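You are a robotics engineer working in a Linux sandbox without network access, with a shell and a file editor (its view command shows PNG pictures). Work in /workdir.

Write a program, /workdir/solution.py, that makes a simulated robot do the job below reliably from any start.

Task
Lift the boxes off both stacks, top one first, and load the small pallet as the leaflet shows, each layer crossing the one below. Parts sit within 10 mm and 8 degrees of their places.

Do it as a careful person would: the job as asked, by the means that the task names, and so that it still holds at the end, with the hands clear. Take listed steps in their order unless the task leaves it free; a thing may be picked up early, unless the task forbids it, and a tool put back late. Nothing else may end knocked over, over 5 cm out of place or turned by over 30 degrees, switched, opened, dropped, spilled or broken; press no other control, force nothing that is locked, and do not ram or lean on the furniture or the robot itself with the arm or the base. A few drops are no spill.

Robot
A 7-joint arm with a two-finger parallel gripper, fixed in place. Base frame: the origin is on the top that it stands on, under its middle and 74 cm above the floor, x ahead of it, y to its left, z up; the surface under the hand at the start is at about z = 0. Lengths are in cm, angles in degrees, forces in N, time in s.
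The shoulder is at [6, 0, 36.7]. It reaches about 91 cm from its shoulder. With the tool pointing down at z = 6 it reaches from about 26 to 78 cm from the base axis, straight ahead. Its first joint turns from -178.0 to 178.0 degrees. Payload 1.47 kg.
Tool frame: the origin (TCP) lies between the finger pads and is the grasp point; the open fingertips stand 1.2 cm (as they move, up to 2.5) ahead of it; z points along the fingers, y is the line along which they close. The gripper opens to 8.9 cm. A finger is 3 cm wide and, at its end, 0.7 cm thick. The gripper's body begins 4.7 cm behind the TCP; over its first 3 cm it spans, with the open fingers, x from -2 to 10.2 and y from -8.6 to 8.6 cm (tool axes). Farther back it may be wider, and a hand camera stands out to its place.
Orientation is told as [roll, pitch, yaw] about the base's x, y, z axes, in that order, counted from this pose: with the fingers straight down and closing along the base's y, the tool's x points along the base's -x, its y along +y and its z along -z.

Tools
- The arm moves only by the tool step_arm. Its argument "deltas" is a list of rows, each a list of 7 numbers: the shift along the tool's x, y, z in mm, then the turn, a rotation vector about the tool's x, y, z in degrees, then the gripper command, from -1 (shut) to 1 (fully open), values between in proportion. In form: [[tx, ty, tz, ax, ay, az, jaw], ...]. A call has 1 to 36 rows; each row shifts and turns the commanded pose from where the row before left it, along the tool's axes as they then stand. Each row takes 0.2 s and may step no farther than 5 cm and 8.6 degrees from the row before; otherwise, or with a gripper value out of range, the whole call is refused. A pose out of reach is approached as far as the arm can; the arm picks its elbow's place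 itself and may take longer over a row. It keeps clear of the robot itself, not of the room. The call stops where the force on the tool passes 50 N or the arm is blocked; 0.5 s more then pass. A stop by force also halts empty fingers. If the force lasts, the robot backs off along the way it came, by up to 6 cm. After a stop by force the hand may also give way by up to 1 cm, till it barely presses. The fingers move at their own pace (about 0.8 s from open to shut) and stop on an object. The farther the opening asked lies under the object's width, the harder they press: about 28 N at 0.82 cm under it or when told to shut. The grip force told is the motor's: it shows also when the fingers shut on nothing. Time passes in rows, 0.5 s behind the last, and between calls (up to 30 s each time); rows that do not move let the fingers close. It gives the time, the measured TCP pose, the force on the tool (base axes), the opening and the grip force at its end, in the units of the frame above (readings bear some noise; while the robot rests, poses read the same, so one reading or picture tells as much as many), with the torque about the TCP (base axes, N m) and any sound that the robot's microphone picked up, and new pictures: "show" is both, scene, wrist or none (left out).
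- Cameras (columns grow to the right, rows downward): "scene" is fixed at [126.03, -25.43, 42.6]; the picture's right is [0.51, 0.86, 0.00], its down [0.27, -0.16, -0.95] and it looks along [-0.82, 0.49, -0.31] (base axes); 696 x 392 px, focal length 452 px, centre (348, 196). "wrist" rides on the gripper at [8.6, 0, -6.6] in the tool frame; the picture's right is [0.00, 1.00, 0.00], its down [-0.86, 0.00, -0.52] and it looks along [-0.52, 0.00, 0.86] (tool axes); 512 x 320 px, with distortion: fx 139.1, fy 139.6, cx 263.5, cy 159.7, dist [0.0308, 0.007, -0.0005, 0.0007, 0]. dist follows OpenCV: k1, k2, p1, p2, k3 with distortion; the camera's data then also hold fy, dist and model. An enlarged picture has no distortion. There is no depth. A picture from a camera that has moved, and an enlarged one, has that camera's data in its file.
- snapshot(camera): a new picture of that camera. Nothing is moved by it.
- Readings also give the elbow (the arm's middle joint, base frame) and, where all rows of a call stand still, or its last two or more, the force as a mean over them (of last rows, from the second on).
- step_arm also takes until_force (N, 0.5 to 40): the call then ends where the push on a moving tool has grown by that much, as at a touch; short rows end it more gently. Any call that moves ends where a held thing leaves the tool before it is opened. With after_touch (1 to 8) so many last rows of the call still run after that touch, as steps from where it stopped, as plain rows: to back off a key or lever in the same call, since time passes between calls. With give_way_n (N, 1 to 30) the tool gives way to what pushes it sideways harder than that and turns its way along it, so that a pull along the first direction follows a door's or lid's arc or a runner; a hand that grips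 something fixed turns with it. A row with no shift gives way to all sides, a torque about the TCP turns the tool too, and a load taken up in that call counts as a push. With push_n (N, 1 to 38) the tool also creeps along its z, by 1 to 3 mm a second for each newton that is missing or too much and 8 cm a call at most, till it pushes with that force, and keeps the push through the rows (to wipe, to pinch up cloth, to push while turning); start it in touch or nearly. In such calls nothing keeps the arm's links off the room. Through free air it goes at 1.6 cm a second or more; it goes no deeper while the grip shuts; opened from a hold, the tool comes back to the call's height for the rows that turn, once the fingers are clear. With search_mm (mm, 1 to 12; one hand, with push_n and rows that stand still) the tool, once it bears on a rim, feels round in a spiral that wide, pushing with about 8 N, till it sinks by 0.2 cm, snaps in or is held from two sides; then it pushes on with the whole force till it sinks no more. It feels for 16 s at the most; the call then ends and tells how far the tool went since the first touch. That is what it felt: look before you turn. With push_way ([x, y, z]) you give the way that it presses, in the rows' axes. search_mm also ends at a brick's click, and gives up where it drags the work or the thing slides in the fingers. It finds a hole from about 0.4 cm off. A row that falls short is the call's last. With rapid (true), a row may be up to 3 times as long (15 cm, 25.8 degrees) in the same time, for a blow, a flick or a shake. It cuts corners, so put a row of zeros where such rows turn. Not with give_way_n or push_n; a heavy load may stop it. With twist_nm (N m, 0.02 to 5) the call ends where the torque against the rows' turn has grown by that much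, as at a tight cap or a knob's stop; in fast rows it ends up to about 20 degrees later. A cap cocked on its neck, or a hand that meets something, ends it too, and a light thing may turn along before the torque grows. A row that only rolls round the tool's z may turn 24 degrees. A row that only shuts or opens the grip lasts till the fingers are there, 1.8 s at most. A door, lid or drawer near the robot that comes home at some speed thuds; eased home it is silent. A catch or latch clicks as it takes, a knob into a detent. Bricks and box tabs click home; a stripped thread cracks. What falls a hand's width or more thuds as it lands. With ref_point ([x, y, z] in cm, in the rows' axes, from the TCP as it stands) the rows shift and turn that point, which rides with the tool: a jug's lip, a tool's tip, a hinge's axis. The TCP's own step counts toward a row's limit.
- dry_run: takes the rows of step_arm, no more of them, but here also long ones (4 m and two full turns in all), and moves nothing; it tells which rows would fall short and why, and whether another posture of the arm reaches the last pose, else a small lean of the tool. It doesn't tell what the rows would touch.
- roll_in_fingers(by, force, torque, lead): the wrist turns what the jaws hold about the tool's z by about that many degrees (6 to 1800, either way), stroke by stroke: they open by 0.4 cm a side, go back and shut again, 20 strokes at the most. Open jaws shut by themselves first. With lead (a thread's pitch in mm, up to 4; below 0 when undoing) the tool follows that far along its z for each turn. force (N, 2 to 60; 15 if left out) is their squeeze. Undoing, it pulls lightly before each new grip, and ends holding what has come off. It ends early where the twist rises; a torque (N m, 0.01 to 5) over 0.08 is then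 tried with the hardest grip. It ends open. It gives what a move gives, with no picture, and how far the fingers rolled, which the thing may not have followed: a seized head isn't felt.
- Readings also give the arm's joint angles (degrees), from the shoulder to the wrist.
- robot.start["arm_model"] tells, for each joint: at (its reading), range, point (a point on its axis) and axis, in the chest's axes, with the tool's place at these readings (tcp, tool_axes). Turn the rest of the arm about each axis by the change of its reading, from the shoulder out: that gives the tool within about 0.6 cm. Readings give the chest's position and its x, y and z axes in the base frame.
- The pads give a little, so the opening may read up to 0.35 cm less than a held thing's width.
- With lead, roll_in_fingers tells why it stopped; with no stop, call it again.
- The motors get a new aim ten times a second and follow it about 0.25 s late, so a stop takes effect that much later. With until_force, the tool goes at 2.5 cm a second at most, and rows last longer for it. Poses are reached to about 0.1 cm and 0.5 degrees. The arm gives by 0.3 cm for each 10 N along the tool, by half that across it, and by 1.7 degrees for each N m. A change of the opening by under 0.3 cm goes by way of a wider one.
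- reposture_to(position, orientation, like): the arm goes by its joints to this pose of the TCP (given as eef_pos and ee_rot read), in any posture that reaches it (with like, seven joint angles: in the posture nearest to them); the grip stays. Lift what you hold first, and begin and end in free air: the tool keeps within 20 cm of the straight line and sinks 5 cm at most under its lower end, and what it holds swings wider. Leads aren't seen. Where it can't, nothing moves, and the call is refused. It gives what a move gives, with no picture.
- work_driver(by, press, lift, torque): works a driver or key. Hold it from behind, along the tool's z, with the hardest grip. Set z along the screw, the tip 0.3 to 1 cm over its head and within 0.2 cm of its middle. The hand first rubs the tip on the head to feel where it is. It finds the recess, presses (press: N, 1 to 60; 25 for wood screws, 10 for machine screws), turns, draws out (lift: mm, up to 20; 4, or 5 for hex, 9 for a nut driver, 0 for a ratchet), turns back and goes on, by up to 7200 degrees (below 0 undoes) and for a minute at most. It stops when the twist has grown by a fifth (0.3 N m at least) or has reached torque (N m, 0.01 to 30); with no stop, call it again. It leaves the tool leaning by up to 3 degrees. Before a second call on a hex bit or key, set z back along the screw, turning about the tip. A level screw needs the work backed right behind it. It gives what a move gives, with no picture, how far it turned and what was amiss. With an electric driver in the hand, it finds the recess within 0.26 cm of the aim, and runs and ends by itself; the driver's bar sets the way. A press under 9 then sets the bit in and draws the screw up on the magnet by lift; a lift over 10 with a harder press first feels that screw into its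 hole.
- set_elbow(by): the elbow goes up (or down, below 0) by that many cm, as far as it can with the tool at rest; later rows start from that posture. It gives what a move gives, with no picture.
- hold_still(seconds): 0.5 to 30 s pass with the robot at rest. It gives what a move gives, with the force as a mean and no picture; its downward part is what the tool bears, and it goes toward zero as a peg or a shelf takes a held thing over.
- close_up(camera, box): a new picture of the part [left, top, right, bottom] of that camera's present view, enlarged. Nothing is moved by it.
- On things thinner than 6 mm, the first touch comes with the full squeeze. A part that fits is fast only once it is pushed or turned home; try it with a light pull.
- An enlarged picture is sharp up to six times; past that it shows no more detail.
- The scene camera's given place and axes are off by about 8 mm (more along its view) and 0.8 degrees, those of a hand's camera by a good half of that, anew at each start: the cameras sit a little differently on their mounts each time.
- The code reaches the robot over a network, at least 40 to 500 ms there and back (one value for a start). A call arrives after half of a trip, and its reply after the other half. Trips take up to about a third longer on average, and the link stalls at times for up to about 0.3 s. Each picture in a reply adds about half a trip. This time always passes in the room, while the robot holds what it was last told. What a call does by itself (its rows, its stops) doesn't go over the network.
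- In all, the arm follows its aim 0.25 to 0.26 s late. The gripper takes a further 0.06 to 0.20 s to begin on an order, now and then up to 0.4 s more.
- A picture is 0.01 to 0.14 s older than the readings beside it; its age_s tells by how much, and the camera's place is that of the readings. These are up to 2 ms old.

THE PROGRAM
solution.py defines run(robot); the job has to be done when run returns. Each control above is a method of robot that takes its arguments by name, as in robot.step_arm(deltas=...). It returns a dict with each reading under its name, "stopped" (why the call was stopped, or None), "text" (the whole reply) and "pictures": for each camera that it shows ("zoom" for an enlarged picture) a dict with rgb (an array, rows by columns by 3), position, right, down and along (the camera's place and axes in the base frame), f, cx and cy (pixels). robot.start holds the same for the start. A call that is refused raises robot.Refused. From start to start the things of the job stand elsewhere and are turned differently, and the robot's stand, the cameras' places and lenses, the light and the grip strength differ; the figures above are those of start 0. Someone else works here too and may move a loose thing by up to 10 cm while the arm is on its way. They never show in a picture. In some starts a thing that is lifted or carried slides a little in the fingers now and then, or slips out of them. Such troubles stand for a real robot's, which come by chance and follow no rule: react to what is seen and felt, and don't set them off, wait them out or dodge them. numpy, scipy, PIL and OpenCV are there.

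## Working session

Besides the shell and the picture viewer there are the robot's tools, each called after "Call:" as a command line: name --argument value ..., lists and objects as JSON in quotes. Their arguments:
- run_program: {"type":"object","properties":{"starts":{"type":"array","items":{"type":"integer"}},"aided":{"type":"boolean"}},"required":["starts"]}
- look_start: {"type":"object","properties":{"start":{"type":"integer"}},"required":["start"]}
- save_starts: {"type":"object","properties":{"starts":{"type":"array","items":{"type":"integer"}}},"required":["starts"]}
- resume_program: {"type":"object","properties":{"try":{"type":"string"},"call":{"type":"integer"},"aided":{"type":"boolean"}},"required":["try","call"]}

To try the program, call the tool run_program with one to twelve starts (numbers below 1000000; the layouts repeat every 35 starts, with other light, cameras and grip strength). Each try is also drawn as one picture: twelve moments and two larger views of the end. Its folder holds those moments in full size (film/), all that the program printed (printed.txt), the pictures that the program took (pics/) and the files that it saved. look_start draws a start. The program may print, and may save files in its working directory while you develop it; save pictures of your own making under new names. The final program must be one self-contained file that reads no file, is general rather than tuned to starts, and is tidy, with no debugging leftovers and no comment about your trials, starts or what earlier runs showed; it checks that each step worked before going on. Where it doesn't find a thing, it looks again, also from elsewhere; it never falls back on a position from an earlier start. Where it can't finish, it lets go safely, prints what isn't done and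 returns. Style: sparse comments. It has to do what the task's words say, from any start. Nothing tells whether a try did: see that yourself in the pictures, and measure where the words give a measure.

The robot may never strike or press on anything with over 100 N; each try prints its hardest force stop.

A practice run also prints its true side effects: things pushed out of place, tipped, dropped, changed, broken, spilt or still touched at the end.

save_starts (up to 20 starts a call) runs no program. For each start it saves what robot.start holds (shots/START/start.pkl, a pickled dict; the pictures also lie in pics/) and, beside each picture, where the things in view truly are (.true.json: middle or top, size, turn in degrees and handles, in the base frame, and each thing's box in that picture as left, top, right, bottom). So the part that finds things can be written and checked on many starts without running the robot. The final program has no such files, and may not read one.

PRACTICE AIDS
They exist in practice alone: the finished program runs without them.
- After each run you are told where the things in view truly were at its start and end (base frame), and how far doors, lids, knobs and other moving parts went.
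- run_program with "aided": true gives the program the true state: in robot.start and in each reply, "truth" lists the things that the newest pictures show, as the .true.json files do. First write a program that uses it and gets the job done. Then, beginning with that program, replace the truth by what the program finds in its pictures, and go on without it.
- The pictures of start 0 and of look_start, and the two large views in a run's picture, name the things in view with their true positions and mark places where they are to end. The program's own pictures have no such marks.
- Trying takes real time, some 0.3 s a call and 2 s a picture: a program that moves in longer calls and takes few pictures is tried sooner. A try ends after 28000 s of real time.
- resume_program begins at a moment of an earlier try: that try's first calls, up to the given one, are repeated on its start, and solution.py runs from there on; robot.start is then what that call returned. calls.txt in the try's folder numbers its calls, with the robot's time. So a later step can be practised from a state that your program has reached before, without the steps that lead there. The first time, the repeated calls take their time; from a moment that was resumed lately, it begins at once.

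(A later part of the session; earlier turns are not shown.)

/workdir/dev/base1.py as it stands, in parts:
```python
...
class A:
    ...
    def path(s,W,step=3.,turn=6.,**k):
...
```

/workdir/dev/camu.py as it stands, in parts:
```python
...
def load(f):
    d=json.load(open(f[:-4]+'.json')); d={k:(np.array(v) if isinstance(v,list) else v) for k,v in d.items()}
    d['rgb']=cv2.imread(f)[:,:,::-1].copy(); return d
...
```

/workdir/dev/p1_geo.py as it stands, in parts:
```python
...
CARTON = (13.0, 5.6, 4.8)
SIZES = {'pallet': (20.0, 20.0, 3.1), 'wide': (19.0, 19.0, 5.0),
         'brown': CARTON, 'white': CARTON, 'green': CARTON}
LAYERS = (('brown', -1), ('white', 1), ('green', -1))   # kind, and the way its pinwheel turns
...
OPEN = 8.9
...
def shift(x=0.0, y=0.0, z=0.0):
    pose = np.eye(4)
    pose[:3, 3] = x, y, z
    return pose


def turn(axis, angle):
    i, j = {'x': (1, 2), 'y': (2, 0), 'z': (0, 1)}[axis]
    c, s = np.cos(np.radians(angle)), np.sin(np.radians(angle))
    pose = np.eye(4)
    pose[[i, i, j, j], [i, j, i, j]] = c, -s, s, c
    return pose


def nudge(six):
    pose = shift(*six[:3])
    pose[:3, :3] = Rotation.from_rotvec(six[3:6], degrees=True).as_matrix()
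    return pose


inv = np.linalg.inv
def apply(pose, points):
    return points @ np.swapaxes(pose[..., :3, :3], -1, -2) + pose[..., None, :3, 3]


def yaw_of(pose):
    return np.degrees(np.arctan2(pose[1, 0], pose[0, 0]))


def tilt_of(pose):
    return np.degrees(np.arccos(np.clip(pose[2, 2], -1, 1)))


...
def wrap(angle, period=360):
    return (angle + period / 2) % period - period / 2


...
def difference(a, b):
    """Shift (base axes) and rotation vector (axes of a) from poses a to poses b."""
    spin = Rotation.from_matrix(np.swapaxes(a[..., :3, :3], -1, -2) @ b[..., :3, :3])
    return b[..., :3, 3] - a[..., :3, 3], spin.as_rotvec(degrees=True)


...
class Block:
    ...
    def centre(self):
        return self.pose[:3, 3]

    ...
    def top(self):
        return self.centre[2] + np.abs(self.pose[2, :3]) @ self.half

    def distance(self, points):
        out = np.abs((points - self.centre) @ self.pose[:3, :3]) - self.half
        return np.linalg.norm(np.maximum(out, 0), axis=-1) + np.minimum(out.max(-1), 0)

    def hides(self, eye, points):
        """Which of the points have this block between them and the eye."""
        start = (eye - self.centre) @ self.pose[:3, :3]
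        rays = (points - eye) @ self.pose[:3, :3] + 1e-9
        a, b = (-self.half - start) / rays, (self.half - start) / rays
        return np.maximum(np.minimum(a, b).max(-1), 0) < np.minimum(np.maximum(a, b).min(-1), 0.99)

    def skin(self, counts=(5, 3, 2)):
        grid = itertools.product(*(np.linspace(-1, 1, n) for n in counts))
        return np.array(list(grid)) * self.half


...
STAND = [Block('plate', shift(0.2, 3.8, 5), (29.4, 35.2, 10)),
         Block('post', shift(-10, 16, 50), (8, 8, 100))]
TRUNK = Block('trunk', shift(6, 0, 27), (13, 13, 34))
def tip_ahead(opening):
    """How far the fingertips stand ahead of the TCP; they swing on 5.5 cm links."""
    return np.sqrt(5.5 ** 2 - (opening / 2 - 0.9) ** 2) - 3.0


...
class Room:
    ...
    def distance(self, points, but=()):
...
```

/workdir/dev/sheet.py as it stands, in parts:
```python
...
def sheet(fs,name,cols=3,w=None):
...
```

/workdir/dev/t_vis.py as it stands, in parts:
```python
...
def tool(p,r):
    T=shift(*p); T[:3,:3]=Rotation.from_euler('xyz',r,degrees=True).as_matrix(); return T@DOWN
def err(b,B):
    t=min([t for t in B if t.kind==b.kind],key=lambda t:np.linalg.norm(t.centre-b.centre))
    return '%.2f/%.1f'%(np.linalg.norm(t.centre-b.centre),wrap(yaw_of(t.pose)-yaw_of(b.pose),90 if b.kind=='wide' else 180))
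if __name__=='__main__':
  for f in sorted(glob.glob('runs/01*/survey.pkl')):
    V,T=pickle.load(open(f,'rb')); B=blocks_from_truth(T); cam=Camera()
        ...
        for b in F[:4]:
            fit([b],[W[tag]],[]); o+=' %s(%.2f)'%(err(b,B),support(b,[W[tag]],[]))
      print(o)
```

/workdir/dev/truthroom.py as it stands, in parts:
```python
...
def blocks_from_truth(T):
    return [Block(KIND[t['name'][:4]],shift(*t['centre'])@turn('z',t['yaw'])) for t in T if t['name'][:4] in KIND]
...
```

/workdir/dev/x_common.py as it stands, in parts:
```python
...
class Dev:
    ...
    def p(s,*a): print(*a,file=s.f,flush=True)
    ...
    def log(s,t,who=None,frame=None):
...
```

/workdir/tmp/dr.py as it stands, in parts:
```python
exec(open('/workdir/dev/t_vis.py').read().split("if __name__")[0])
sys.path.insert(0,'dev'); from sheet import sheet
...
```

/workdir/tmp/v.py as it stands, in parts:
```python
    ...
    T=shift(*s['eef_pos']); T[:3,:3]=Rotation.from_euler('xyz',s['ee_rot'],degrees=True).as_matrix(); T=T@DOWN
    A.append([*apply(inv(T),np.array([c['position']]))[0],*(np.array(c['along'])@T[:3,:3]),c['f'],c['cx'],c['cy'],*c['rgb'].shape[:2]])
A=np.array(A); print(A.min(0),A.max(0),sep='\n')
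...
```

View /workdir/tmp/s.png

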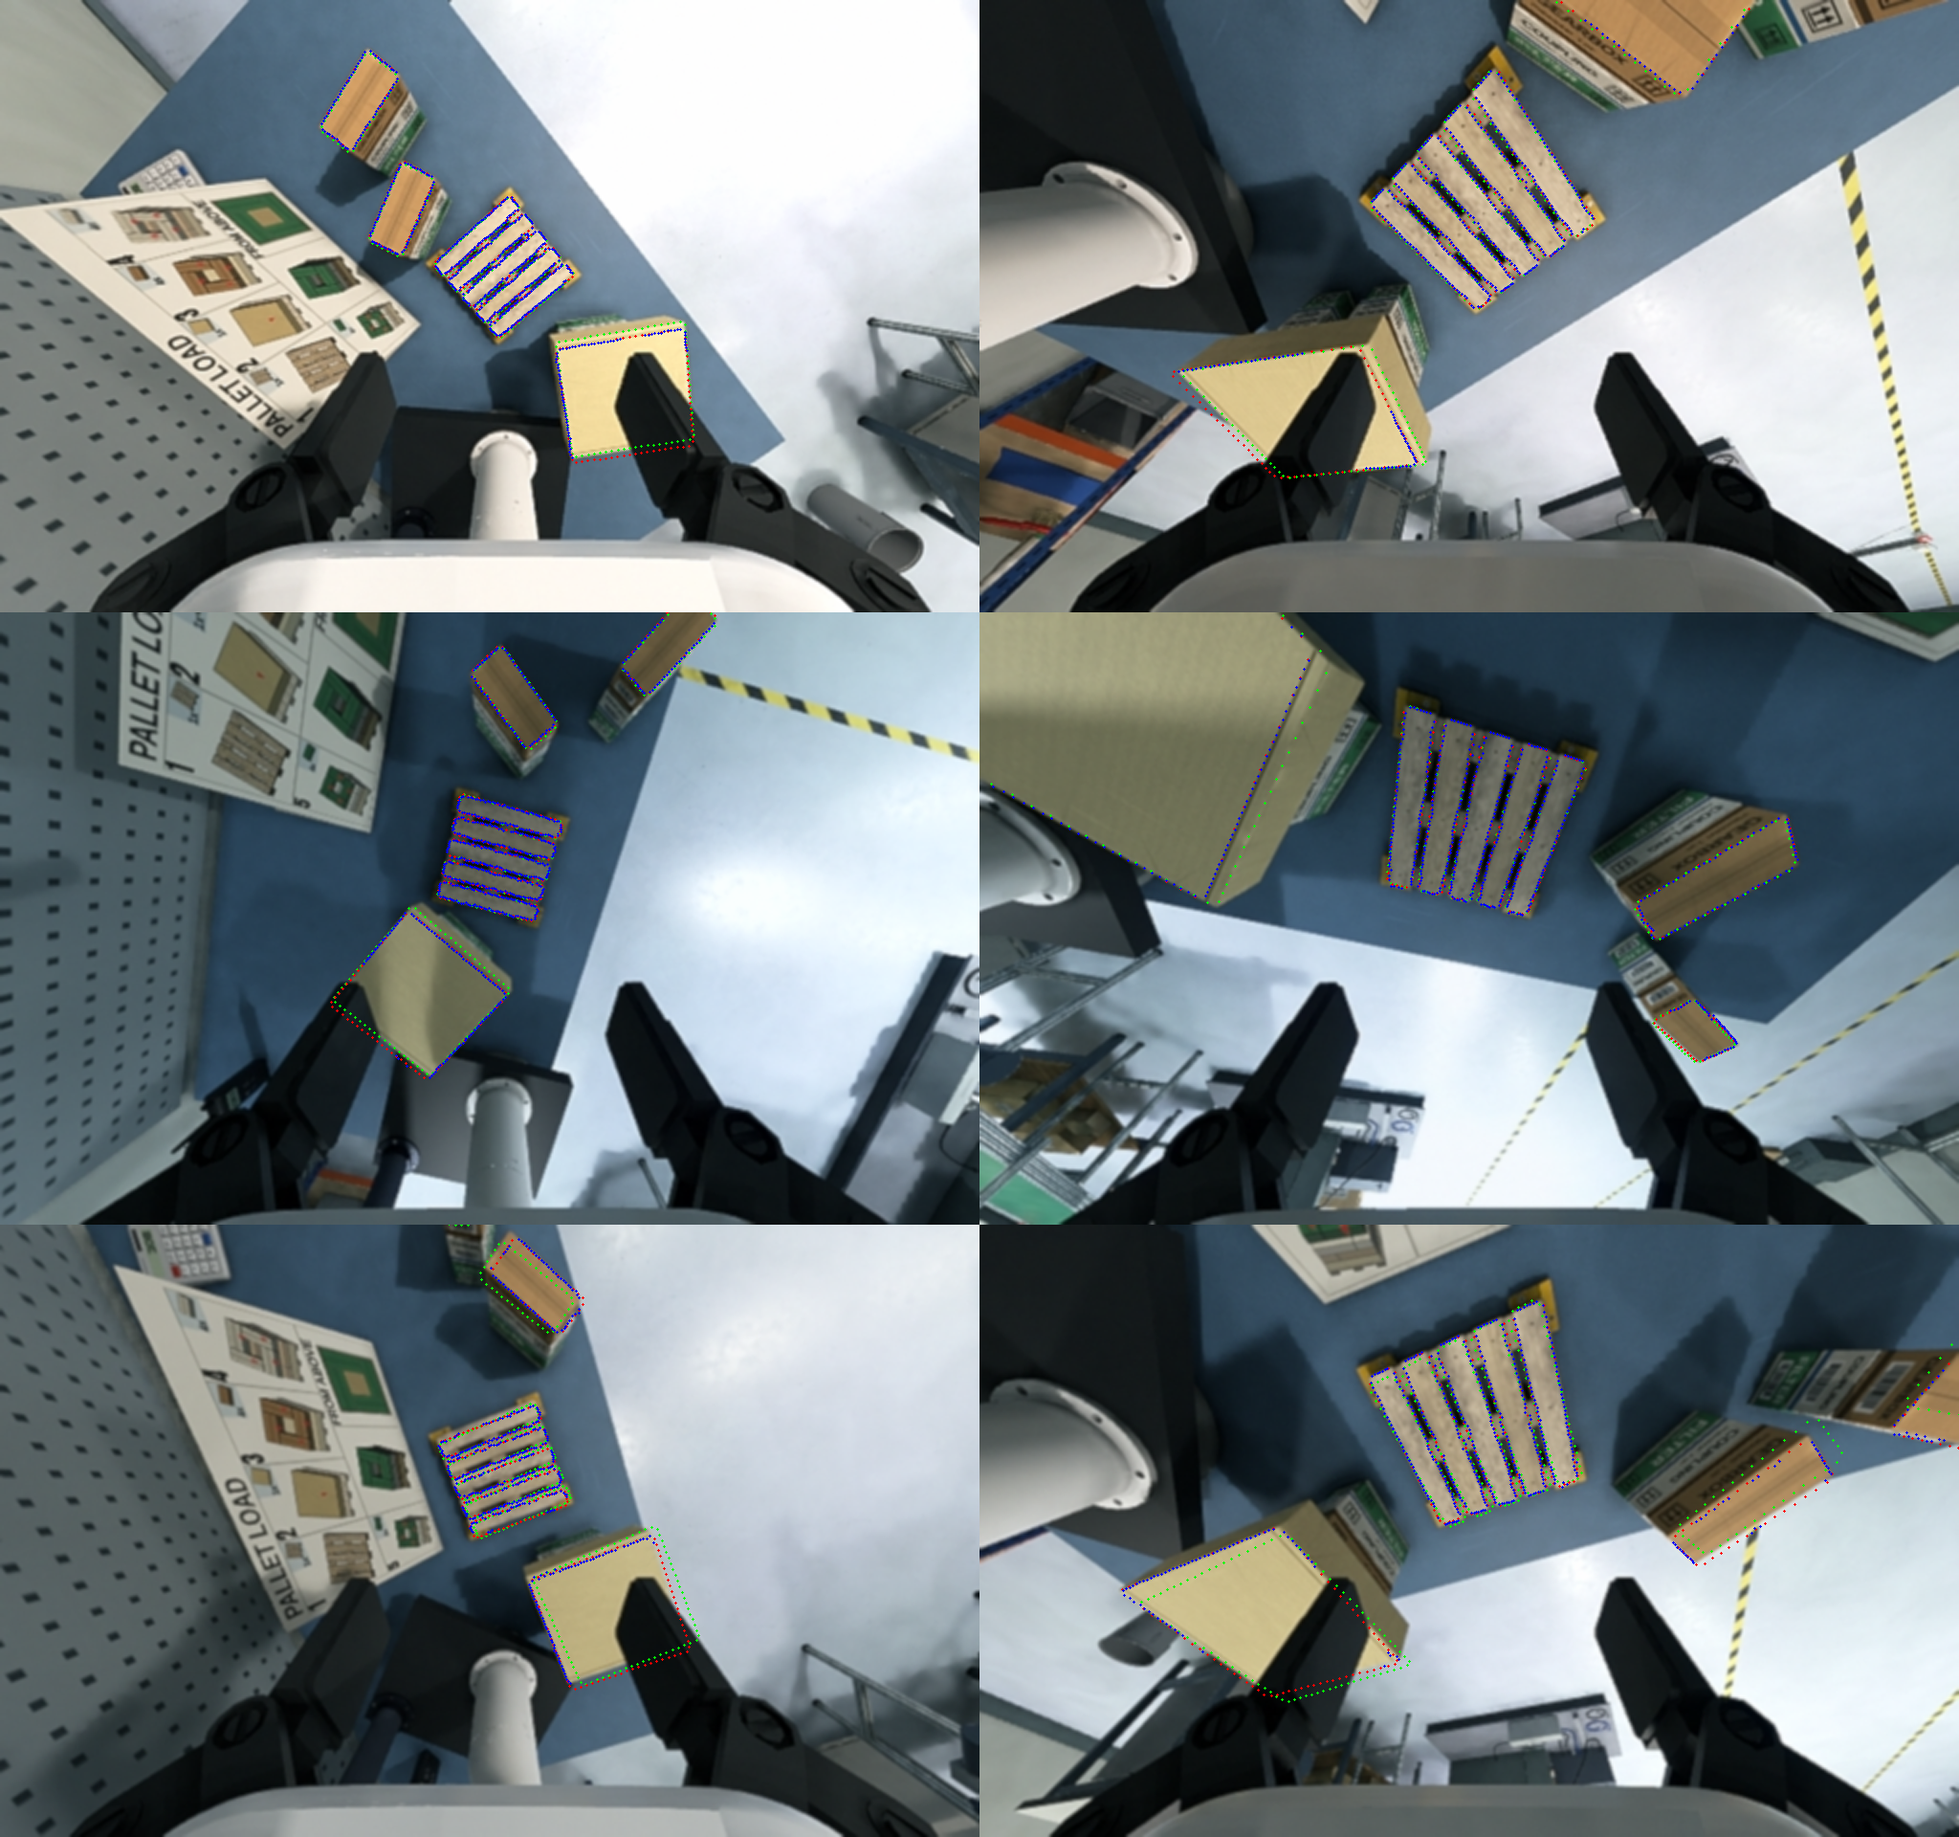

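```bash
cd /workdir; cp dev/p3_view.py tmp/p3_old.py; cat > dev/p3_view.py <<'E'


# ---------------------------------------------------------------- pictures

# Logarithms of red and of blue over green, and how far they spread.
TINTS = {'table': (-0.30, 0.19, 0.085), 'pallet': (0.07, -0.17, 0.11), 'wide': (0.07, -0.31, 0.11),
         'leaflet': (0.0, -0.05, 0.11), 'brown': (0.23, -0.40, 0.13), 'white': (0.0, -0.03, 0.11),
         'green': (-0.55, -0.25, 0.25)}
FLAT, PITCHED = np.eye(6)[[0, 1, 5]], np.eye(6)[[0, 2, 4]]   # the ways in which a thing may be off


def tint_of(colours):
    logs = np.log(colours + 4)
    return logs[..., ::2] - logs[..., 1:2]


def plane(xs, ys, height):
    x, y = np.meshgrid(xs, ys)
    return np.stack([x, y, np.full(x.shape, float(height))], -1)


def mean_of_seen(values, unseen):
    return (np.nansum(values, 0) + 0.01 * unseen) / (np.isfinite(values).sum(0) + 0.01)


def rim(block, spacing=1.0):
    """Points along the edges of the upper face, their outward normals and the side that they face."""
    a, b, c = block.half
    boards = [(x, 1.6) for x in np.linspace(-8.4, 8.4, 5)] if block.kind == 'pallet' else [(0, a)]
    rows = []
    for (middle, half), sign in itertools.product(boards, (-1, 1)):
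        long, short = (np.linspace(0.6 - v, v - 0.6, int(2 * v / spacing) + 1) for v in (b, half))
        rows += [(middle + sign * half, y, c, sign, 0, 0, sign + 1) for y in long]
        rows += [(middle + x, sign * b, c, 0, sign, 0, sign + 2) for x in short]
    rows = np.array(rows)
    return rows[:, :3], rows[:, 3:6], rows[:, 6]


class Camera:
    """What is learnt about the hand's camera: how it sits on its mount, and its colour cast."""

    def __init__(self):
        self.mount, self.cast = np.eye(4), np.zeros(2)

    def balance(self, image):
        """Takes the cast from the blue table top."""
        tints = tint_of(image[image[..., 2] > 50])
        blue = tints[tints[:, 1] - tints[:, 0] > 0.28]
        if len(blue) > 2000:
            self.cast = np.median(blue, 0) - TINTS['table'][:2]

    def likeness(self, colours, kind):
        *tint, spread = TINTS[kind]
        off = np.linalg.norm(tint_of(colours) - self.cast - tint, axis=-1) / spread
        lit = np.clip(colours[..., 1] / (40 if kind in ('white', 'leaflet') else 15) - 1, 0, 1)
        return lit / (1 + off ** 4 / 4)


class View:
    """A picture of the hand's camera. What the hand hides, or what lies outside, is not a number."""

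    def __init__(self, picture, camera, tool, opening):
        self.camera, self.f = camera, picture['f']
        self.image = cv2.GaussianBlur(np.asarray(picture['rgb'], np.float32), (0, 0), 0.6)
        self.middle = np.array([picture['cx'], picture['cy']])
        self.nominal = shift(*picture['position'])
        self.nominal[:3, :3] = np.transpose([picture[axis] for axis in ('right', 'down', 'along')])
        rays = plane(*(np.arange(n) - c for n, c in zip(self.image.shape[1::-1], self.middle)), self.f)
        hand = [(shift(0, 0, -9), (7, 14, 9))]
        for side in (-1, 1):
            hand += [(shift(0, side * (opening / 2 + 0.7), tip_ahead(opening) - 2.5), (3.4, 1.8, 5.6)),
                     (shift(0, side * (opening / 2 + 2.6), -4.6), (3, 4.4, 5))]
        for pose, size in hand:
            self.image[Block('hand', inv(self.pose) @ tool @ pose, size).hides(np.zeros(3), rays)] = np.nan

    @property
    def pose(self):
        return self.nominal @ self.camera.mount

    def pixels(self, points):
        local = (points - self.pose[:3, 3]) @ self.pose[:3, :3]
        return self.f * local[..., :2] / np.maximum(local[..., 2:], 1e-3) + self.middle

    def colours(self, points):
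        pixels = np.clip(self.pixels(points), -9, 9999).astype(np.float32)
        return cv2.remap(self.image, pixels, None, cv2.INTER_LINEAR, borderValue=(np.nan,) * 3)

    def hidden(self, points, blocks):
        return np.any([block.hides(self.pose[:3, 3], points) for block in [*STAND, TRUNK, *blocks]], 0)

    def likeness(self, points, kind, blocks):
        return np.where(self.hidden(points, blocks), np.nan, self.camera.likeness(self.colours(points), kind))

    def marks(self, block, poses, margin, spacing=1.0):
        """For each pose and each point of the rim: is the right colour inside and another outside?"""
        points, normals, _ = rim(block, spacing)
        inner, outer = (self.colours(apply(poses, points + way * margin * normals)) for way in (-1, 1))
        contrast = np.linalg.norm(inner - outer, axis=-1) / (np.linalg.norm(inner, axis=-1) + 20)
        return self.camera.likeness(inner, block.kind) * np.minimum(contrast / 0.16, 1)

    def edges(self, block, reach, others):
        """Where the rim is seen: its points, their pixels, and the weighted directions across it."""
        points, normals, _ = rim(block, 0.5)
        steps = np.arange(-reach - 0.3, reach + 0.31, 0.04)
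        across = apply(block.pose, points[:, None] + steps[:, None] * normals[:, None])
        colours = self.colours(across)
        usable = np.isfinite(colours).all((1, 2)) & ~self.hidden(across[:, 0], others)
        colours = np.nan_to_num(colours)
        own = colours[:, :5].mean(1, keepdims=True)
        slope = np.linalg.norm(ndimage.gaussian_filter1d(colours, 1.5, axis=1, order=1, mode='nearest'), axis=-1)
        slope /= np.linalg.norm(own, axis=-1) + 20
        foreign = np.linalg.norm(colours - own, axis=-1) / (np.linalg.norm(colours, axis=-1) + 20)
        passed = np.pad(np.maximum.accumulate(foreign, 1), ((0, 0), (5, 0)))[:, :-5]
        peaks = (slope == ndimage.maximum_filter1d(slope, 5, axis=1)) & (np.abs(steps) < reach)
        best = np.arange(len(points)), (peaks * np.sqrt(slope) * np.exp(-passed / 0.15 - (steps / reach) ** 2 / 2)).argmax(1)
        weights = usable * peaks[best] * np.minimum(slope[best] / 0.012, 1) * self.camera.likeness(own[:, 0], block.kind)
        ends = [self.pixels(apply(block.pose, points + way * np.cross(normals, (0, 0, 1)))) for way in (0, 0.1)]
        along = (ends[1] - ends[0]) / (np.linalg.norm(ends[1] - ends[0], axis=1, keepdims=True) + 1e-9)
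        keep = weights > 0.1
        return points[keep], self.pixels(across[best])[keep], (along[:, ::-1] * (1, -1) * weights[:, None])[keep]


def match(block, poses, views, margin, spacing=1.0):
    """How well the block's upper face shows at each of the poses."""
    marks = mean_of_seen([view.marks(block, poses, margin, spacing) for view in views], 0.3)
    by_side = np.array([marks[:, rim(block, spacing)[2] == side].mean(1) for side in range(4)])
    return (2 * marks.mean(1) + by_side.mean(0) + by_side.min(0)) / 4


def support(block, views, others):
    """The share of its rim that shows where it should, of what the views can see."""
    points = apply(block.pose, rim(block)[0])
    marks = np.array([np.where(view.hidden(points, others), np.nan, view.marks(block, block.pose[None], 0.3)[0])
                      for view in views])
    return np.nansum(marks) / max(np.isfinite(marks).sum(), 0.4 * len(points))


def adjust(blocks, seen, ways=FLAT, camera=None):
    """Moves the blocks, and the camera on its mount if one is given, till their rims lie on the edges seen."""
    poses, mount = [block.pose for block in blocks], camera and camera.mount

    def misses(change):
        for block, pose, own in zip(blocks, poses, change.reshape(-1, 3)):
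            block.pose = pose @ nudge(own @ ways)
        if camera:
            camera.mount = mount @ nudge(change[-6:])
        return np.concatenate([((view.pixels(apply(block.pose, points)) - pixels) * square).sum(1)
                               for view, block, points, pixels, square in seen] + [0.3 * change])

    pixels_per_cm = np.mean([view.f / np.linalg.norm(view.pose[:3, 3] - block.centre) for view, block, *_ in seen])
    start = np.zeros(3 * len(blocks) + 6 * bool(camera))
    misses(optimize.least_squares(misses, start, loss='cauchy', f_scale=max(0.1 * pixels_per_cm, 0.5), max_nfev=25).x)


def locate(block, views, others, spans=(1.5, 1.5, 8), ways=FLAT):
    """Looks for the block about its pose and moves it there. Tells how well it shows."""
    tries = np.array(list(itertools.product(*(np.linspace(-span, span, 11) for span in spans))))
    scores = match(block, block.pose @ nudge(tries @ ways), views, 0.3, block.half[1] / 4)
    near = (np.abs(tries - tries[scores.argmax()]) <= 0.5 * np.array(spans)).all(1)
    block.pose = block.pose @ nudge(np.average(tries, 0, near * np.exp((scores - scores.max()) / 0.02)) @ ways)
    for reach in (0.5, 0.35, 0.3):
        adjust([block], [(view, block, *view.edges(block, reach, others)) for view in views], ways)
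    return support(block, views, others)


def scan(shape, views, others, allowed):
    """Things like the shape, at its height and slant but anywhere on the table, each with how well it shows."""
    step = 1.5 if shape.kind == 'leaflet' else 0.5
    face = apply(shape.pose, shape.half[None] * (0, 0, 1))[0]
    grid = plane(np.arange(-45, 100, step), np.arange(-90, 90, step), face[2])
    share = mean_of_seen([view.likeness(grid, shape.kind, others) for view in views], 0.3)
    share = ndimage.uniform_filter(share, int(1.3 * shape.half[1] / step))
    spots, share = grid[allowed(grid)], share[allowed(grid)]
    spots = spots[share > np.clip(share.max(initial=0) - 0.3, 0.4, 0.55)]
    if not len(spots):
        return []
    poses, upright = nudge(np.pad(spots, ((0, 0), (0, 3)))), shift(*-face) @ shape.pose
    turns = [turn('z', yaw) @ upright for yaw in range(0, 360 if tilt_of(upright) > 1 else 180, 4)]
    scores = np.array([match(shape, poses @ turned, views, 0.9 * step, shape.half[1] / 2.5) for turned in turns])
    best, found = scores.max(0), []
    while best.max() > 0.45 and len(found) < 6:
        i = best.argmax()
        block = Block(shape.kind, poses[i] @ turns[scores[:, i].argmax()], 2 * shape.half)
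        best[block.distance(spots) < 0.1 + 2 * step] = 0
        ways = np.array([np.kron(np.eye(2), upright[:3, :3].T) @ way for way in FLAT])
        found.append((locate(block, views, others, (2 * step, 2 * step, 4), ways), block))
    return sorted(found, key=lambda entry: -entry[0])
E
python3 - <<'E'
import re
s=open('/workdir/dev/p1_geo.py').read()
s=s.replace('''def nudge(six):
    pose = shift(*six[:3])
    pose[:3, :3] = Rotation.from_rotvec(six[3:6], degrees=True).as_matrix()
    return pose
''','''def nudge(six):
    """Poses from shifts and rotation vectors."""
    pose = np.tile(np.eye(4), (*six.shape[:-1], 1, 1))
    pose[..., :3, 3], pose[..., :3, :3] = six[..., :3], Rotation.from_rotvec(six[..., 3:], degrees=True).as_matrix()
    return pose
''')
s=s.replace("""SIZES = {'pallet': (20.0, 20.0, 3.1), 'wide': (19.0, 19.0, 5.0),
""","""SIZES = {'pallet': (20.0, 20.0, 3.1), 'leaflet': (42.0, 32.3, 0.4), 'wide': (19.0, 19.0, 5.0),
""")
open('/workdir/dev/p1_geo.py','w').write(s)
E
cat > dev/t_cal.py <<'E'
exec(open('/workdir/dev/t_vis.py').read().split("if __name__")[0])
def reach_ok(p): return np.hypot(p[...,0]-6,p[...,1])<90
for f in sorted(glob.glob('runs/01*/survey.pkl')):
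    V,T=pickle.load(open(f,'rb')); B=blocks_from_truth(T)
    o=f[5:18]; t0=time.time()
    cam=Camera(); W=[View(p,cam,tool(a,b),OPEN) for t,p,a,b in V if t in('v1','v2','v3','v5')]
    cam.balance(W[0].image)
    F=scan(Block('pallet',shift(z=1.55)),W[:1],[],reach_ok); pal=F[0][1]
    o+=' pallet %s %.1fs'%([round(s,2) for s,b in F],time.time()-t0)
    seen=[]
    for v in W:
        own=Block('pallet',pal.pose); s=locate(own,[v],[],(2,2,4)); o+=' %s(%.2f)'%(err(own,B),s)
        seen.append((v,pal,*v.edges(own,0.3,[])))
    adjust([pal],seen,camera=cam); adjust([pal],[(v,pal,*v.edges(pal,0.3,[])) for v in W],camera=cam)
    m=difference(np.eye(4),cam.mount); o+='\n    %s %s p%s'%(m[0],m[1],err(pal,B))
    t0=time.time(); F=scan(Block('wide',shift(z=16.9)),W,[],reach_ok); o+=' | wide %.1fs '%(time.time()-t0)+' '.join('%s(%.2f)'%(err(b,B),s) for s,b in F)
    others=[F[0][1]] if F else []
    t0=time.time(); F=scan(Block('brown',shift(z=12)),W,others,reach_ok); o+=' | brown %.1fs '%(time.time()-t0)+' '.join('%s(%.2f)'%(err(b,B),s) for s,b in F)
    others+=[b for s,b in F[:2]]
    t0=time.time(); F=scan(Block('leaflet',shift(z=13.3)@turn('x',55)),W,others,lambda p:np.linalg.norm(p-pal.centre,axis=-1)<60)
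    L=[t for t in T if 'leaflet' in t['name']]
    o+='\n    leaflet %.1fs '%(time.time()-t0)+' '.join('%s %.0f(%.2f)'%(b.centre-L[0]['centre'],wrap(yaw_of(b.pose)-L[0]['yaw']),s) for s,b in F[:3] if L)
    print(o,flush=True)
E
python3 dev/t_cal.py
```

```text
010_start3/su pallet [np.float64(0.79), np.float64(0.34), np.float64(0.34), np.float64(0.32)] 3.8s 0.56/0.3(0.79) 0.45/0.3(0.86) 0.30/0.4(0.88) 0.44/0.5(0.91)
    [-0.15  0.52 -0.37] [-0.1   0.36 -0.45] p0.12/-0.1 | wide 0.7s 0.19/-0.3(0.92) | brown 1.0s 0.09/-0.5(0.82) 0.18/-0.1(0.78)
    leaflet 3.6s [0.2  0.08 0.  ] 0(0.63) [-0.46  6.39  0.  ] 171(0.37) [-4.65 13.01  0.  ] -68(0.32)
011_start134/ pallet [np.float64(0.83), np.float64(0.42), np.float64(0.33), np.float64(0.32)] 2.8s 0.38/-0.2(0.83) 0.41/-0.2(0.88) 0.56/-0.1(0.89) 0.57/-0.1(0.90)
    [0.36 0.19 0.45] [0.23 0.18 0.08] p0.18/-0.1 | wide 0.9s 0.35/0.1(0.91) | brown 1.6s 0.11/0.3(0.92) 0.17/-0.3(0.89) 35.19/-69.5(0.61) 5.51/-0.5(0.48)
    leaflet 3.5s [ 0.55 -0.19  0.  ] 0(0.71) [ 5.1  13.97  0.  ] -179(0.43) [-0.22 -3.35  0.  ] -156(0.39)
011_start2/su pallet [np.float64(0.91), np.float64(0.37), np.float64(0.35)] 4.3s 0.80/-0.3(0.92) 0.84/-0.3(0.98) 0.83/0.0(0.99) 0.80/0.1(0.98)
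    [-0.42  0.32  0.44] [-0.47  0.73  0.35] p0.13/-0.0 | wide 1.1s 0.10/0.9(0.63) | brown 1.1s 0.24/-0.2(0.78) 0.23/-0.4(0.72)
    leaflet 3.1s [-0.43  0.04  0.  ] -1(0.53) [-3.54 -8.34  0.  ] 167(0.27) [ -8.07 -18.31   0.  ] -75(0.27)
011_start45/s pallet [np.float64(0.81), np.float64(0.36), np.float64(0.32), np.float64(0.31)] 3.8s 0.74/-0.1(0.81) 0.74/-0.1(0.83) 0.73/-0.1(0.90) 0.49/0.0(0.91)
    [-0.04  0.59  0.1 ] [ 0.01 -0.16 -0.15] p0.17/-0.1 | wide 1.1s 0.10/-0.8(0.91) | brown 1.6s 0.20/-0.5(0.85) 0.20/0.0(0.84)
    leaflet 3.4s [0.37 0.45 0.  ] -2(0.60) [-7.82 12.86  0.  ] 177(0.33) [-9.12  9.48  0.  ] -86(0.32)
011_start48/s pallet [np.float64(0.83), np.float64(0.43), np.float64(0.41), np.float64(0.39), np.float64(0.35)] 4.1s 1.31/-0.4(0.83) 1.40/-0.2(0.87) 0.98/-0.3(0.89) 1.32/-0.2(0.90)
    [0.12 0.46 0.48] [-0.79 -0.25 -0.05] p0.18/-0.2 | wide 0.9s 0.31/-0.2(0.93) | brown 1.2s 0.18/-0.3(0.85) 0.12/-0.1(0.79)
    leaflet 3.9s [0.39 0.32 0.  ] 0(0.57) [-11.74  -4.4    0.  ] 144(0.44) [ 1.93 14.17  0.  ] 169(0.34)
011_start49/s pallet [np.float64(0.84), np.float64(0.39), np.float64(0.35)] 3.6s 0.92/0.2(0.84) 0.89/0.2(0.83) 0.28/0.2(0.87) 0.54/0.1(0.90)
    [ 0.22  0.28 -0.45] [-0.23  0.36 -0.16] p0.19/-0.1 | wide 0.9s 0.14/-0.6(0.90) | brown 1.7s 0.21/-0.8(0.88) 0.25/-0.0(0.78)
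    leaflet 3.3s 
011_start52/s pallet [np.float64(0.9), np.float64(0.38), np.float64(0.37)] 6.2s 0.54/-0.0(0.90) 0.66/0.1(0.94) 0.53/0.2(0.94) 0.60/0.2(0.95)
    [0.33 0.09 0.5 ] [0.23 0.33 0.02] p0.06/0.0 | wide 1.0s 0.08/0.0(0.79) | brown 1.3s 0.13/-0.3(0.90) 0.11/-0.7(0.67)
    leaflet 3.7s 
011_start61/s pallet [np.float64(0.88), np.float64(0.38), np.float64(0.37), np.float64(0.35), np.float64(0.31)] 3.6s 0.19/-0.4(0.88) 0.24/-0.3(0.89) 0.48/-0.3(0.90) 0.29/-0.3(0.93)
    [0.02 0.15 0.54] [ 0.04 -0.   -0.01] p0.10/-0.3 | wide 0.8s 0.09/-0.1(0.97) | brown 1.4s 0.16/-0.6(0.90) 0.19/-0.7(0.82)
    leaflet 3.4s [-0.81  2.78  0.  ] -161(0.36) [ 0.28 19.65  0.  ] -180(0.36) [4.37 1.74 0.  ] -171(0.32)
011_start63/s pallet [np.float64(0.81), np.float64(0.34), np.float64(0.33), np.float64(0.32)] 2.6s 1.25/-0.6(0.81) 1.02/-0.5(0.82) 0.69/-0.2(0.77) 0.81/-0.4(0.75)
    [-0.5   0.29 -1.  ] [-0.5  -0.36  0.11] p0.08/0.1 | wide 1.1s 0.16/0.4(0.94) | brown 1.3s 0.15/-0.3(0.86) 0.14/-1.0(0.82)
    leaflet 3.5s 
011_start68/s pallet [np.float64(0.78), np.float64(0.39), np.float64(0.36)] 2.1s 0.39/-0.5(0.78) 0.46/-0.3(0.83) 0.47/-0.4(0.88) 0.26/-0.4(0.89)
    [ 0.08 -0.09 -0.22] [ 0.24 -0.09  0.33] p0.13/-0.0 | wide 1.0s 0.26/-0.3(0.88) | brown 1.1s 0.14/0.4(0.91) 0.07/0.3(0.89)
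    leaflet 3.3s 
```

```bash
cd /workdir; cat > tmp/dr.py <<'E'
exec(open('/workdir/dev/t_vis.py').read().split("if __name__")[0])
sys.path.insert(0,'dev'); from sheet import sheet
def draw(view,blocks,things=(),S=1.5,reach=0.3,truth=(),edges=False):
    im=cv2.resize(np.nan_to_num(view.image[...,::-1],nan=90).astype(np.uint8),None,fx=S,fy=S,interpolation=cv2.INTER_CUBIC)
    for b in truth:
        for p in view.pixels(apply(b.pose,rim(b)[0])): cv2.circle(im,tuple(np.clip((p+.5)*S,-99,9999).astype(int)),1,(0,255,0),-1)
    for b in blocks:
        for p in view.pixels(apply(b.pose,rim(b)[0])): cv2.circle(im,tuple(np.clip((p+.5)*S,-99,9999).astype(int)),1,(0,0,255),-1)
        if edges:
          for p in view.edges(b,reach,[t for t in things if t is not b])[1]: cv2.circle(im,tuple(((p+.5)*S).astype(int)),1,(255,0,0),-1)
    return im
if __name__=='__main__':
  ims=[]
  for f in ('runs/011_start61/survey.pkl','runs/011_start2/survey.pkl','runs/011_start48/survey.pkl'):
    V,T=pickle.load(open(f,'rb'))
    cam=Camera(); W=[View(p,cam,tool(a,b),OPEN) for t,p,a,b in V if t in('v1','v2','v3','v5')]
    cam.balance(W[0].image)
    L=[t for t in T if 'leaflet' in t['name']][0]
    b=Block('leaflet',shift(*L['centre'])@turn('z',L['yaw'])@turn('x',55))
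    ims+=[draw(v,[b],S=1) for v in W]
    for v in W:
        p,n,_=rim(b); c=v.colours(apply(b.pose,p-0.6*n)[None])[0]; c=c[np.isfinite(c).all(1)]
        if len(c): print(f,cam.cast,np.median(c,0),np.median(tint_of(c),0)-cam.cast)
  sheet(ims,'tmp/s.png',4)
E
python3 tmp/dr.py
```

```text
runs/011_start61/survey.pkl [ 0.02 -0.02] [145.44 142.22 131.81] [ 0.01 -0.06]
runs/011_start61/survey.pkl [ 0.02 -0.02] [163.69 159.51 147.28] [ 0.   -0.06]
runs/011_start61/survey.pkl [ 0.02 -0.02] [142.69 136.28 123.28] [ 0.02 -0.08]
runs/011_start61/survey.pkl [ 0.02 -0.02] [160.6  155.05 142.1 ] [ 0.01 -0.06]
runs/011_start2/survey.pkl [ 0.03 -0.05] [100.33 101.84  96.95] [-0.03 -0.03]
runs/011_start2/survey.pkl [ 0.03 -0.05] [ 99.51 101.36  96.75] [-0.02 -0.05]
runs/011_start2/survey.pkl [ 0.03 -0.05] [161.95 157.42 140.09] [-0.   -0.06]
runs/011_start48/survey.pkl [-0.04  0.01] [134.11 138.1  129.27] [ 0.01 -0.06]
runs/011_start48/survey.pkl [-0.04  0.01] [108.42 116.3  108.59] [-0.01 -0.06]
runs/011_start48/survey.pkl [-0.04  0.01] [57.06 80.06 97.83] [-0.28  0.18]
runs/011_start48/survey.pkl [-0.04  0.01] [226.69 224.68 212.64] [ 0.05 -0.06]
```

View /workdir/tmp/s.png

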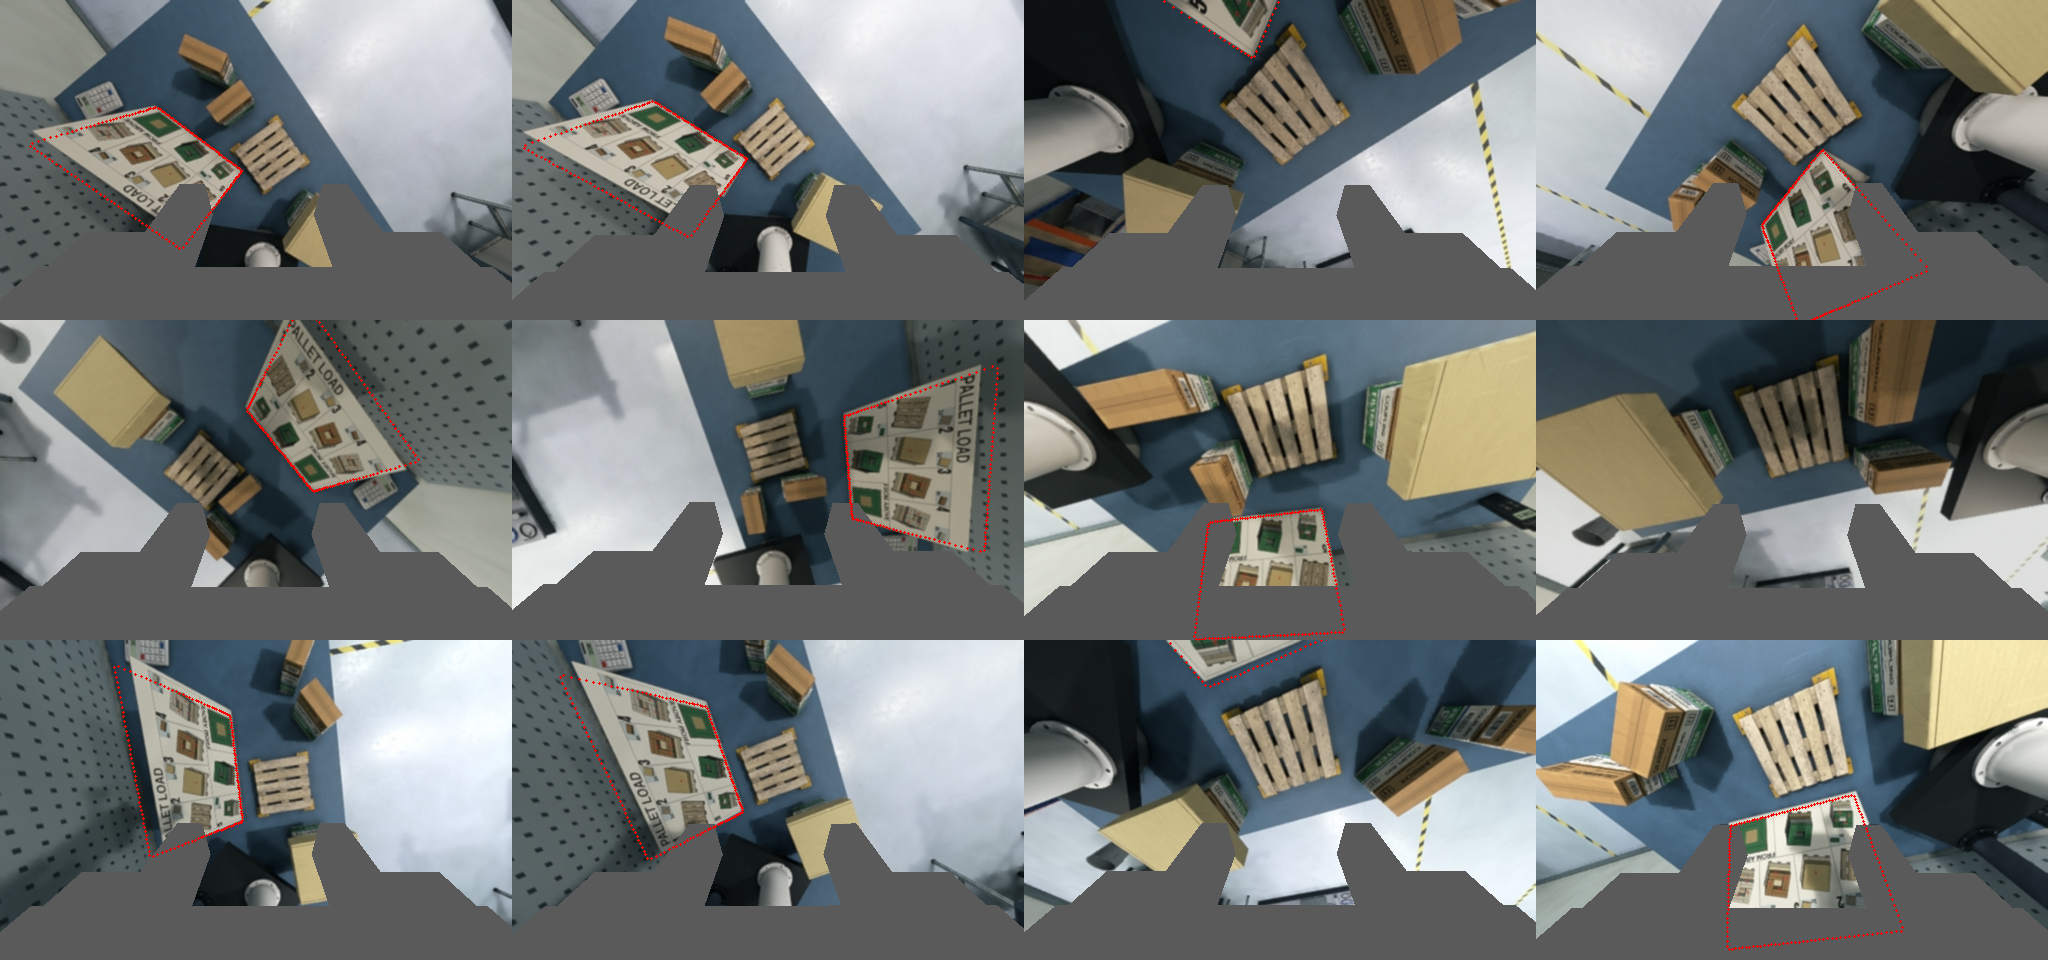

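```bash
cd /workdir; cat > tmp/lf.py <<'E'
exec(open('/workdir/tmp/dr.py').read().split("if __name__")[0].replace("open('/workdir/dev/t_vis.py').read().split(\"",'')) if 0 else None
exec(open('/workdir/dev/t_vis.py').read().split("if __name__")[0])
def reach_ok(p): return np.hypot(p[...,0]-6,p[...,1])<90
def calibrated(f):
    V,T=pickle.load(open(f,'rb')); B=blocks_from_truth(T)
    cam=Camera(); W=[View(p,cam,tool(a,b),OPEN) for t,p,a,b in V if t in('v1','v2','v3','v5')]
    cam.balance(W[0].image); pal=Block('pallet',[b for b in B if b.kind=='pallet'][0].pose); seen=[]
    for v in W:
        own=Block('pallet',pal.pose); s=locate(own,[v],[],(2,2,4)); seen.append((v,pal,*v.edges(own,0.3,[])))
    adjust([pal],seen,camera=cam)
    return W,T,B,pal
if __name__=='__main__':
  for f in sorted(glob.glob('runs/01*/survey.pkl')):
    W,T,B,pal=calibrated(f)
    L=[t for t in T if 'leaflet' in t['name']]
    if not L: continue
    L=L[0]; best=[]
    for ln in (28.5,29,29.7,30.5):
        for tilt in (58,60,62,64,66,68):
            b=Block('leaflet',shift(*L['centre'][:2])@turn('z',L['yaw'])@shift(0,-9.65,0.2)@turn('x',tilt)@shift(0,ln/2,-0.2),(42,ln,0.4))
            up=turn('x',tilt); ways=np.array([np.kron(np.eye(2), up[:3, :3].T) @ way for way in FLAT])
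            p0=b.centre.copy(); s=locate(b,W,[],(1,1,2),ways); best.append((round(s,2),ln,tilt,(b.centre-p0).round(1).tolist()))
    print(f,sorted(best)[::-1][:3])
E
python3 tmp/lf.py | sed 's/np.float64//g'
```

```text
runs/010_start3/survey.pkl [((0.99), 30.5, 60, [-0.2, 0.1, 0.0]), ((0.98), 30.5, 62, [-0.2, 0.3, 0.0]), ((0.88), 29.7, 60, [-0.2, 0.1, 0.0])]
runs/011_start134/survey.pkl [((0.96), 30.5, 64, [-0.1, 0.2, 0.0]), ((0.96), 30.5, 62, [-0.2, 0.2, 0.0]), ((0.93), 28.5, 66, [-0.1, 0.2, 0.0])]
runs/011_start2/survey.pkl [((0.98), 30.5, 62, [-0.1, -0.3, 0.0]), ((0.98), 30.5, 60, [-0.0, -0.0, 0.0]), ((0.86), 30.5, 64, [-0.2, -0.5, 0.0])]
runs/011_start45/survey.pkl [((0.96), 30.5, 60, [0.0, 0.1, 0.0]), ((0.95), 30.5, 62, [-0.3, 0.2, 0.0]), ((0.83), 30.5, 64, [-0.2, 0.1, 0.0])]
runs/011_start48/survey.pkl [((0.99), 30.5, 60, [-0.1, -0.1, 0.0]), ((0.97), 30.5, 62, [-0.4, 0.1, 0.0]), ((0.84), 30.5, 64, [-0.5, 0.2, 0.0])]
runs/011_start61/survey.pkl [((0.99), 30.5, 60, [-0.2, 0.0, 0.0]), ((0.96), 30.5, 62, [-0.4, 0.1, 0.0]), ((0.87), 30.5, 58, [0.1, -0.0, 0.0])]
```

```bash
cd /workdir; sed -i "s/'leaflet': (42.0, 32.3, 0.4)/'leaflet': (42.0, 30.5, 0.4)/" dev/p1_geo.py; cat > tmp/tm.py <<'E'
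exec(open('/workdir/tmp/lf.py').read().split("\nif __name__=='__main__':\n  for f")[0])
sys.path.insert(0,'dev'); from sheet import sheet
ims=[]
for f in sorted(glob.glob('runs/01*/survey.pkl')):
    W,T,B,pal=calibrated(f)
    F=scan(Block('leaflet',shift(z=13.3)@turn('x',60)),W,[b for b in B if b.kind!='pallet'],lambda p:np.linalg.norm(p-pal.centre,axis=-1)<60)
    leaf=F[0][1]
    grid=apply(shift(*pal.centre[:2])@turn('z',yaw_of(pal.pose)),plane(np.arange(-90,90,.5),np.arange(-50,90,.5),0))
    lk=np.array([v.likeness(grid,'table',[]) for v in W]); m=np.nanmax(np.nan_to_num(lk,nan=-.4),0)
    ims.append(cv2.cvtColor(((m[::-1]+.4)/1.4*255).astype(np.uint8),cv2.COLOR_GRAY2BGR))
    wide=[b for b in B if b.kind=='wide'][0]; br=[b for b in B if b.kind=='brown' and np.linalg.norm(b.centre-wide.centre)<10]
    res=[]
    for q in (0,90):
        cols=[Block('green',wide.pose@turn('z',q)@shift(0,s*4.65,-14.5)) for s in(-1,1)]
        pts=np.array([apply(c.pose,c.skin((27,12,1))*(0.98,0.95,1)+(0,0,0)) for c in cols]); 
        pts=np.concatenate([pts+(0,0,dz) for dz in (0.2,1,2,3,4.5)])
        lk=np.array([v.likeness(pts,'table',[]) for v in W]); res.append(round(float(np.nansum(lk>0.6)),0))
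    print(f[5:18],[round(float(s),2) for s,b in F[:2]],'true',round(wrap(yaw_of(br[0].pose)-yaw_of(wide.pose),180)) if br else None,res)
sheet(ims,'tmp/s.png',4)
E
python3 tmp/tm.py
```

```text
010_start3/su [0.99, 0.4] true 89 [68.0, 3.0]
011_start134/ [0.89, 0.38] true 89 [98.0, 23.0]
011_start2/su [0.98, 0.36] true 89 [46.0, 0.0]
011_start45/s [0.96, 0.38] true -90 [7.0, 2.0]
011_start48/s [0.99, 0.4] true 89 [57.0, 2.0]
011_start49/s [0.98, 0.43] true -90 [10.0, 0.0]
011_start52/s [0.87, 0.4] true 88 [1.0, 0.0]
011_start61/s [0.99, 0.37] true 89 [124.0, 0.0]
011_start63/s [0.94, 0.41] true 89 [82.0, 0.0]
011_start68/s [0.95, 0.37] true -90 [9.0, 1.0]
```

View /workdir/tmp/s.png

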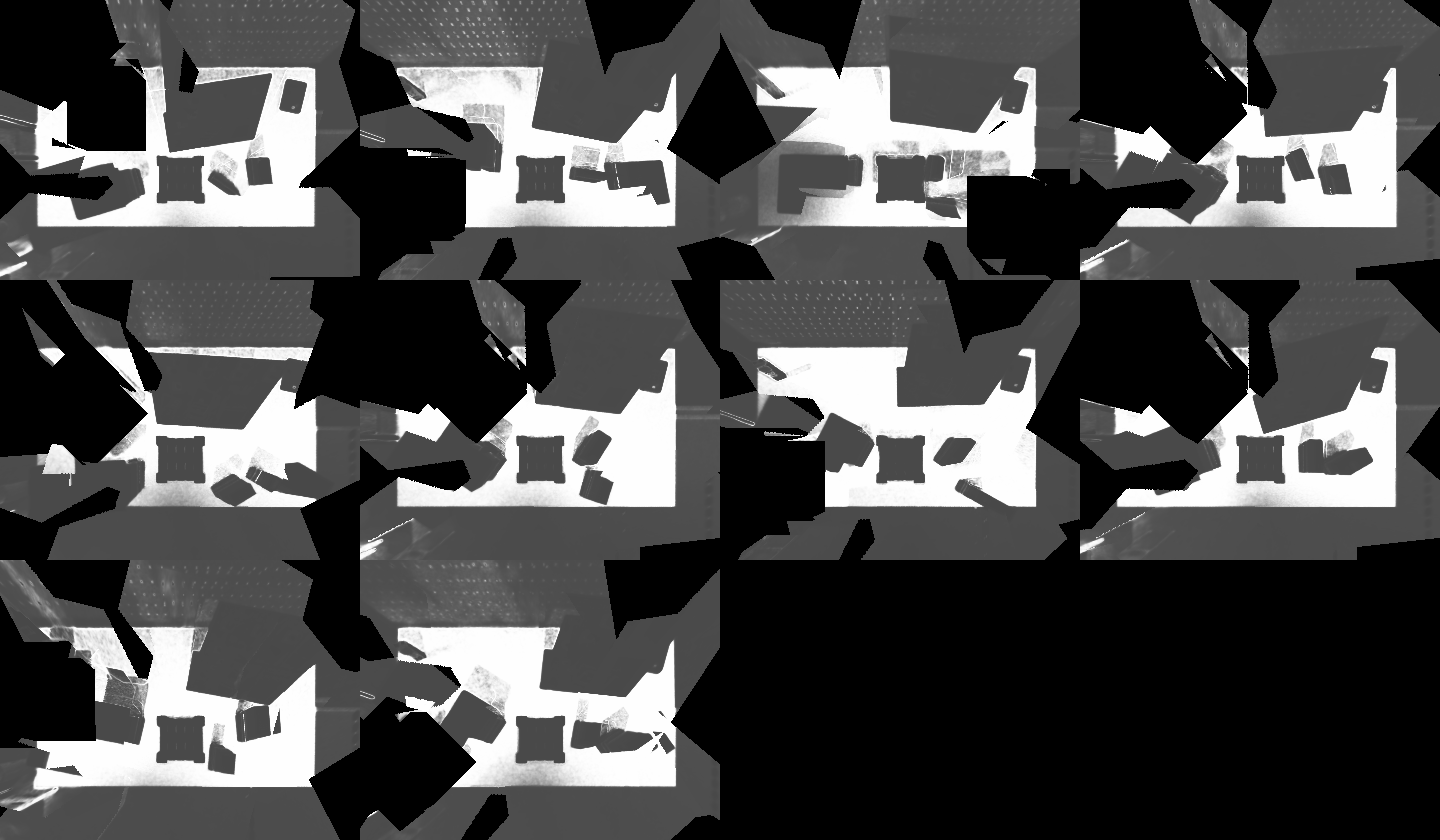

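```bash
cd /workdir; cat > tmp/tm.py <<'E'
exec(open('/workdir/tmp/lf.py').read().split("\nif __name__=='__main__':\n  for f")[0])
sys.path.insert(0,'dev'); from sheet import sheet
ims=[]
for f in sorted(glob.glob('runs/01*/survey.pkl')):
    W,T,B,pal=calibrated(f)
    wide=Block('wide',[b for b in B if b.kind=='wide'][0].pose); locate(wide,W,[])
    res=[];res2=[]
    for q in (0,90):
        cols=[Block('green',wide.pose@turn('z',q)@shift(0,s*4.65,-14.5)) for s in(-1,1)]
        pts=np.array([apply(c.pose,c.skin((27,12,1))*(0.98,0.95,1)+(0,0,0)) for c in cols]); 
        pts=np.concatenate([pts+(0,0,dz) for dz in (0.1,0.5,1,2,4,7,10)])
        c=np.array([v.colours(pts) for v in W]); bl=tint_of(c)[...,1]-W[0].camera.cast[1]
        hid=np.array([v.hidden(pts,[]) for v in W])
        res.append(int(np.nansum((bl>0.1)&~hid)))
    print(f[5:18],res)
    g=apply(wide.pose,plane(np.arange(-15,15,.2),np.arange(-15,15,.2),-16.9))
    for v in W:
        im=np.clip(np.nan_to_num(v.colours(g))[...,::-1]*2,0,255).astype(np.uint8).copy()
        for s in(-1,1):
            cv2.rectangle(im,(int(75+5*(s*4.65-2.8)),int(75-32.5)),(int(75+5*(s*4.65+2.8)),int(75+32.5)),(0,0,255),1)
        ims.append(im)
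sheet(ims,'tmp/s.png',8)
E
python3 tmp/tm.py
```

```text
010_start3/su [81, 0]
011_start134/ [242, 19]
011_start2/su [198, 0]
011_start45/s [399, 1]
011_start48/s [170, 0]
011_start49/s [238, 1]
011_start52/s [31, 0]
011_start61/s [146, 0]
011_start63/s [184, 2]
011_start68/s [112, 0]
```

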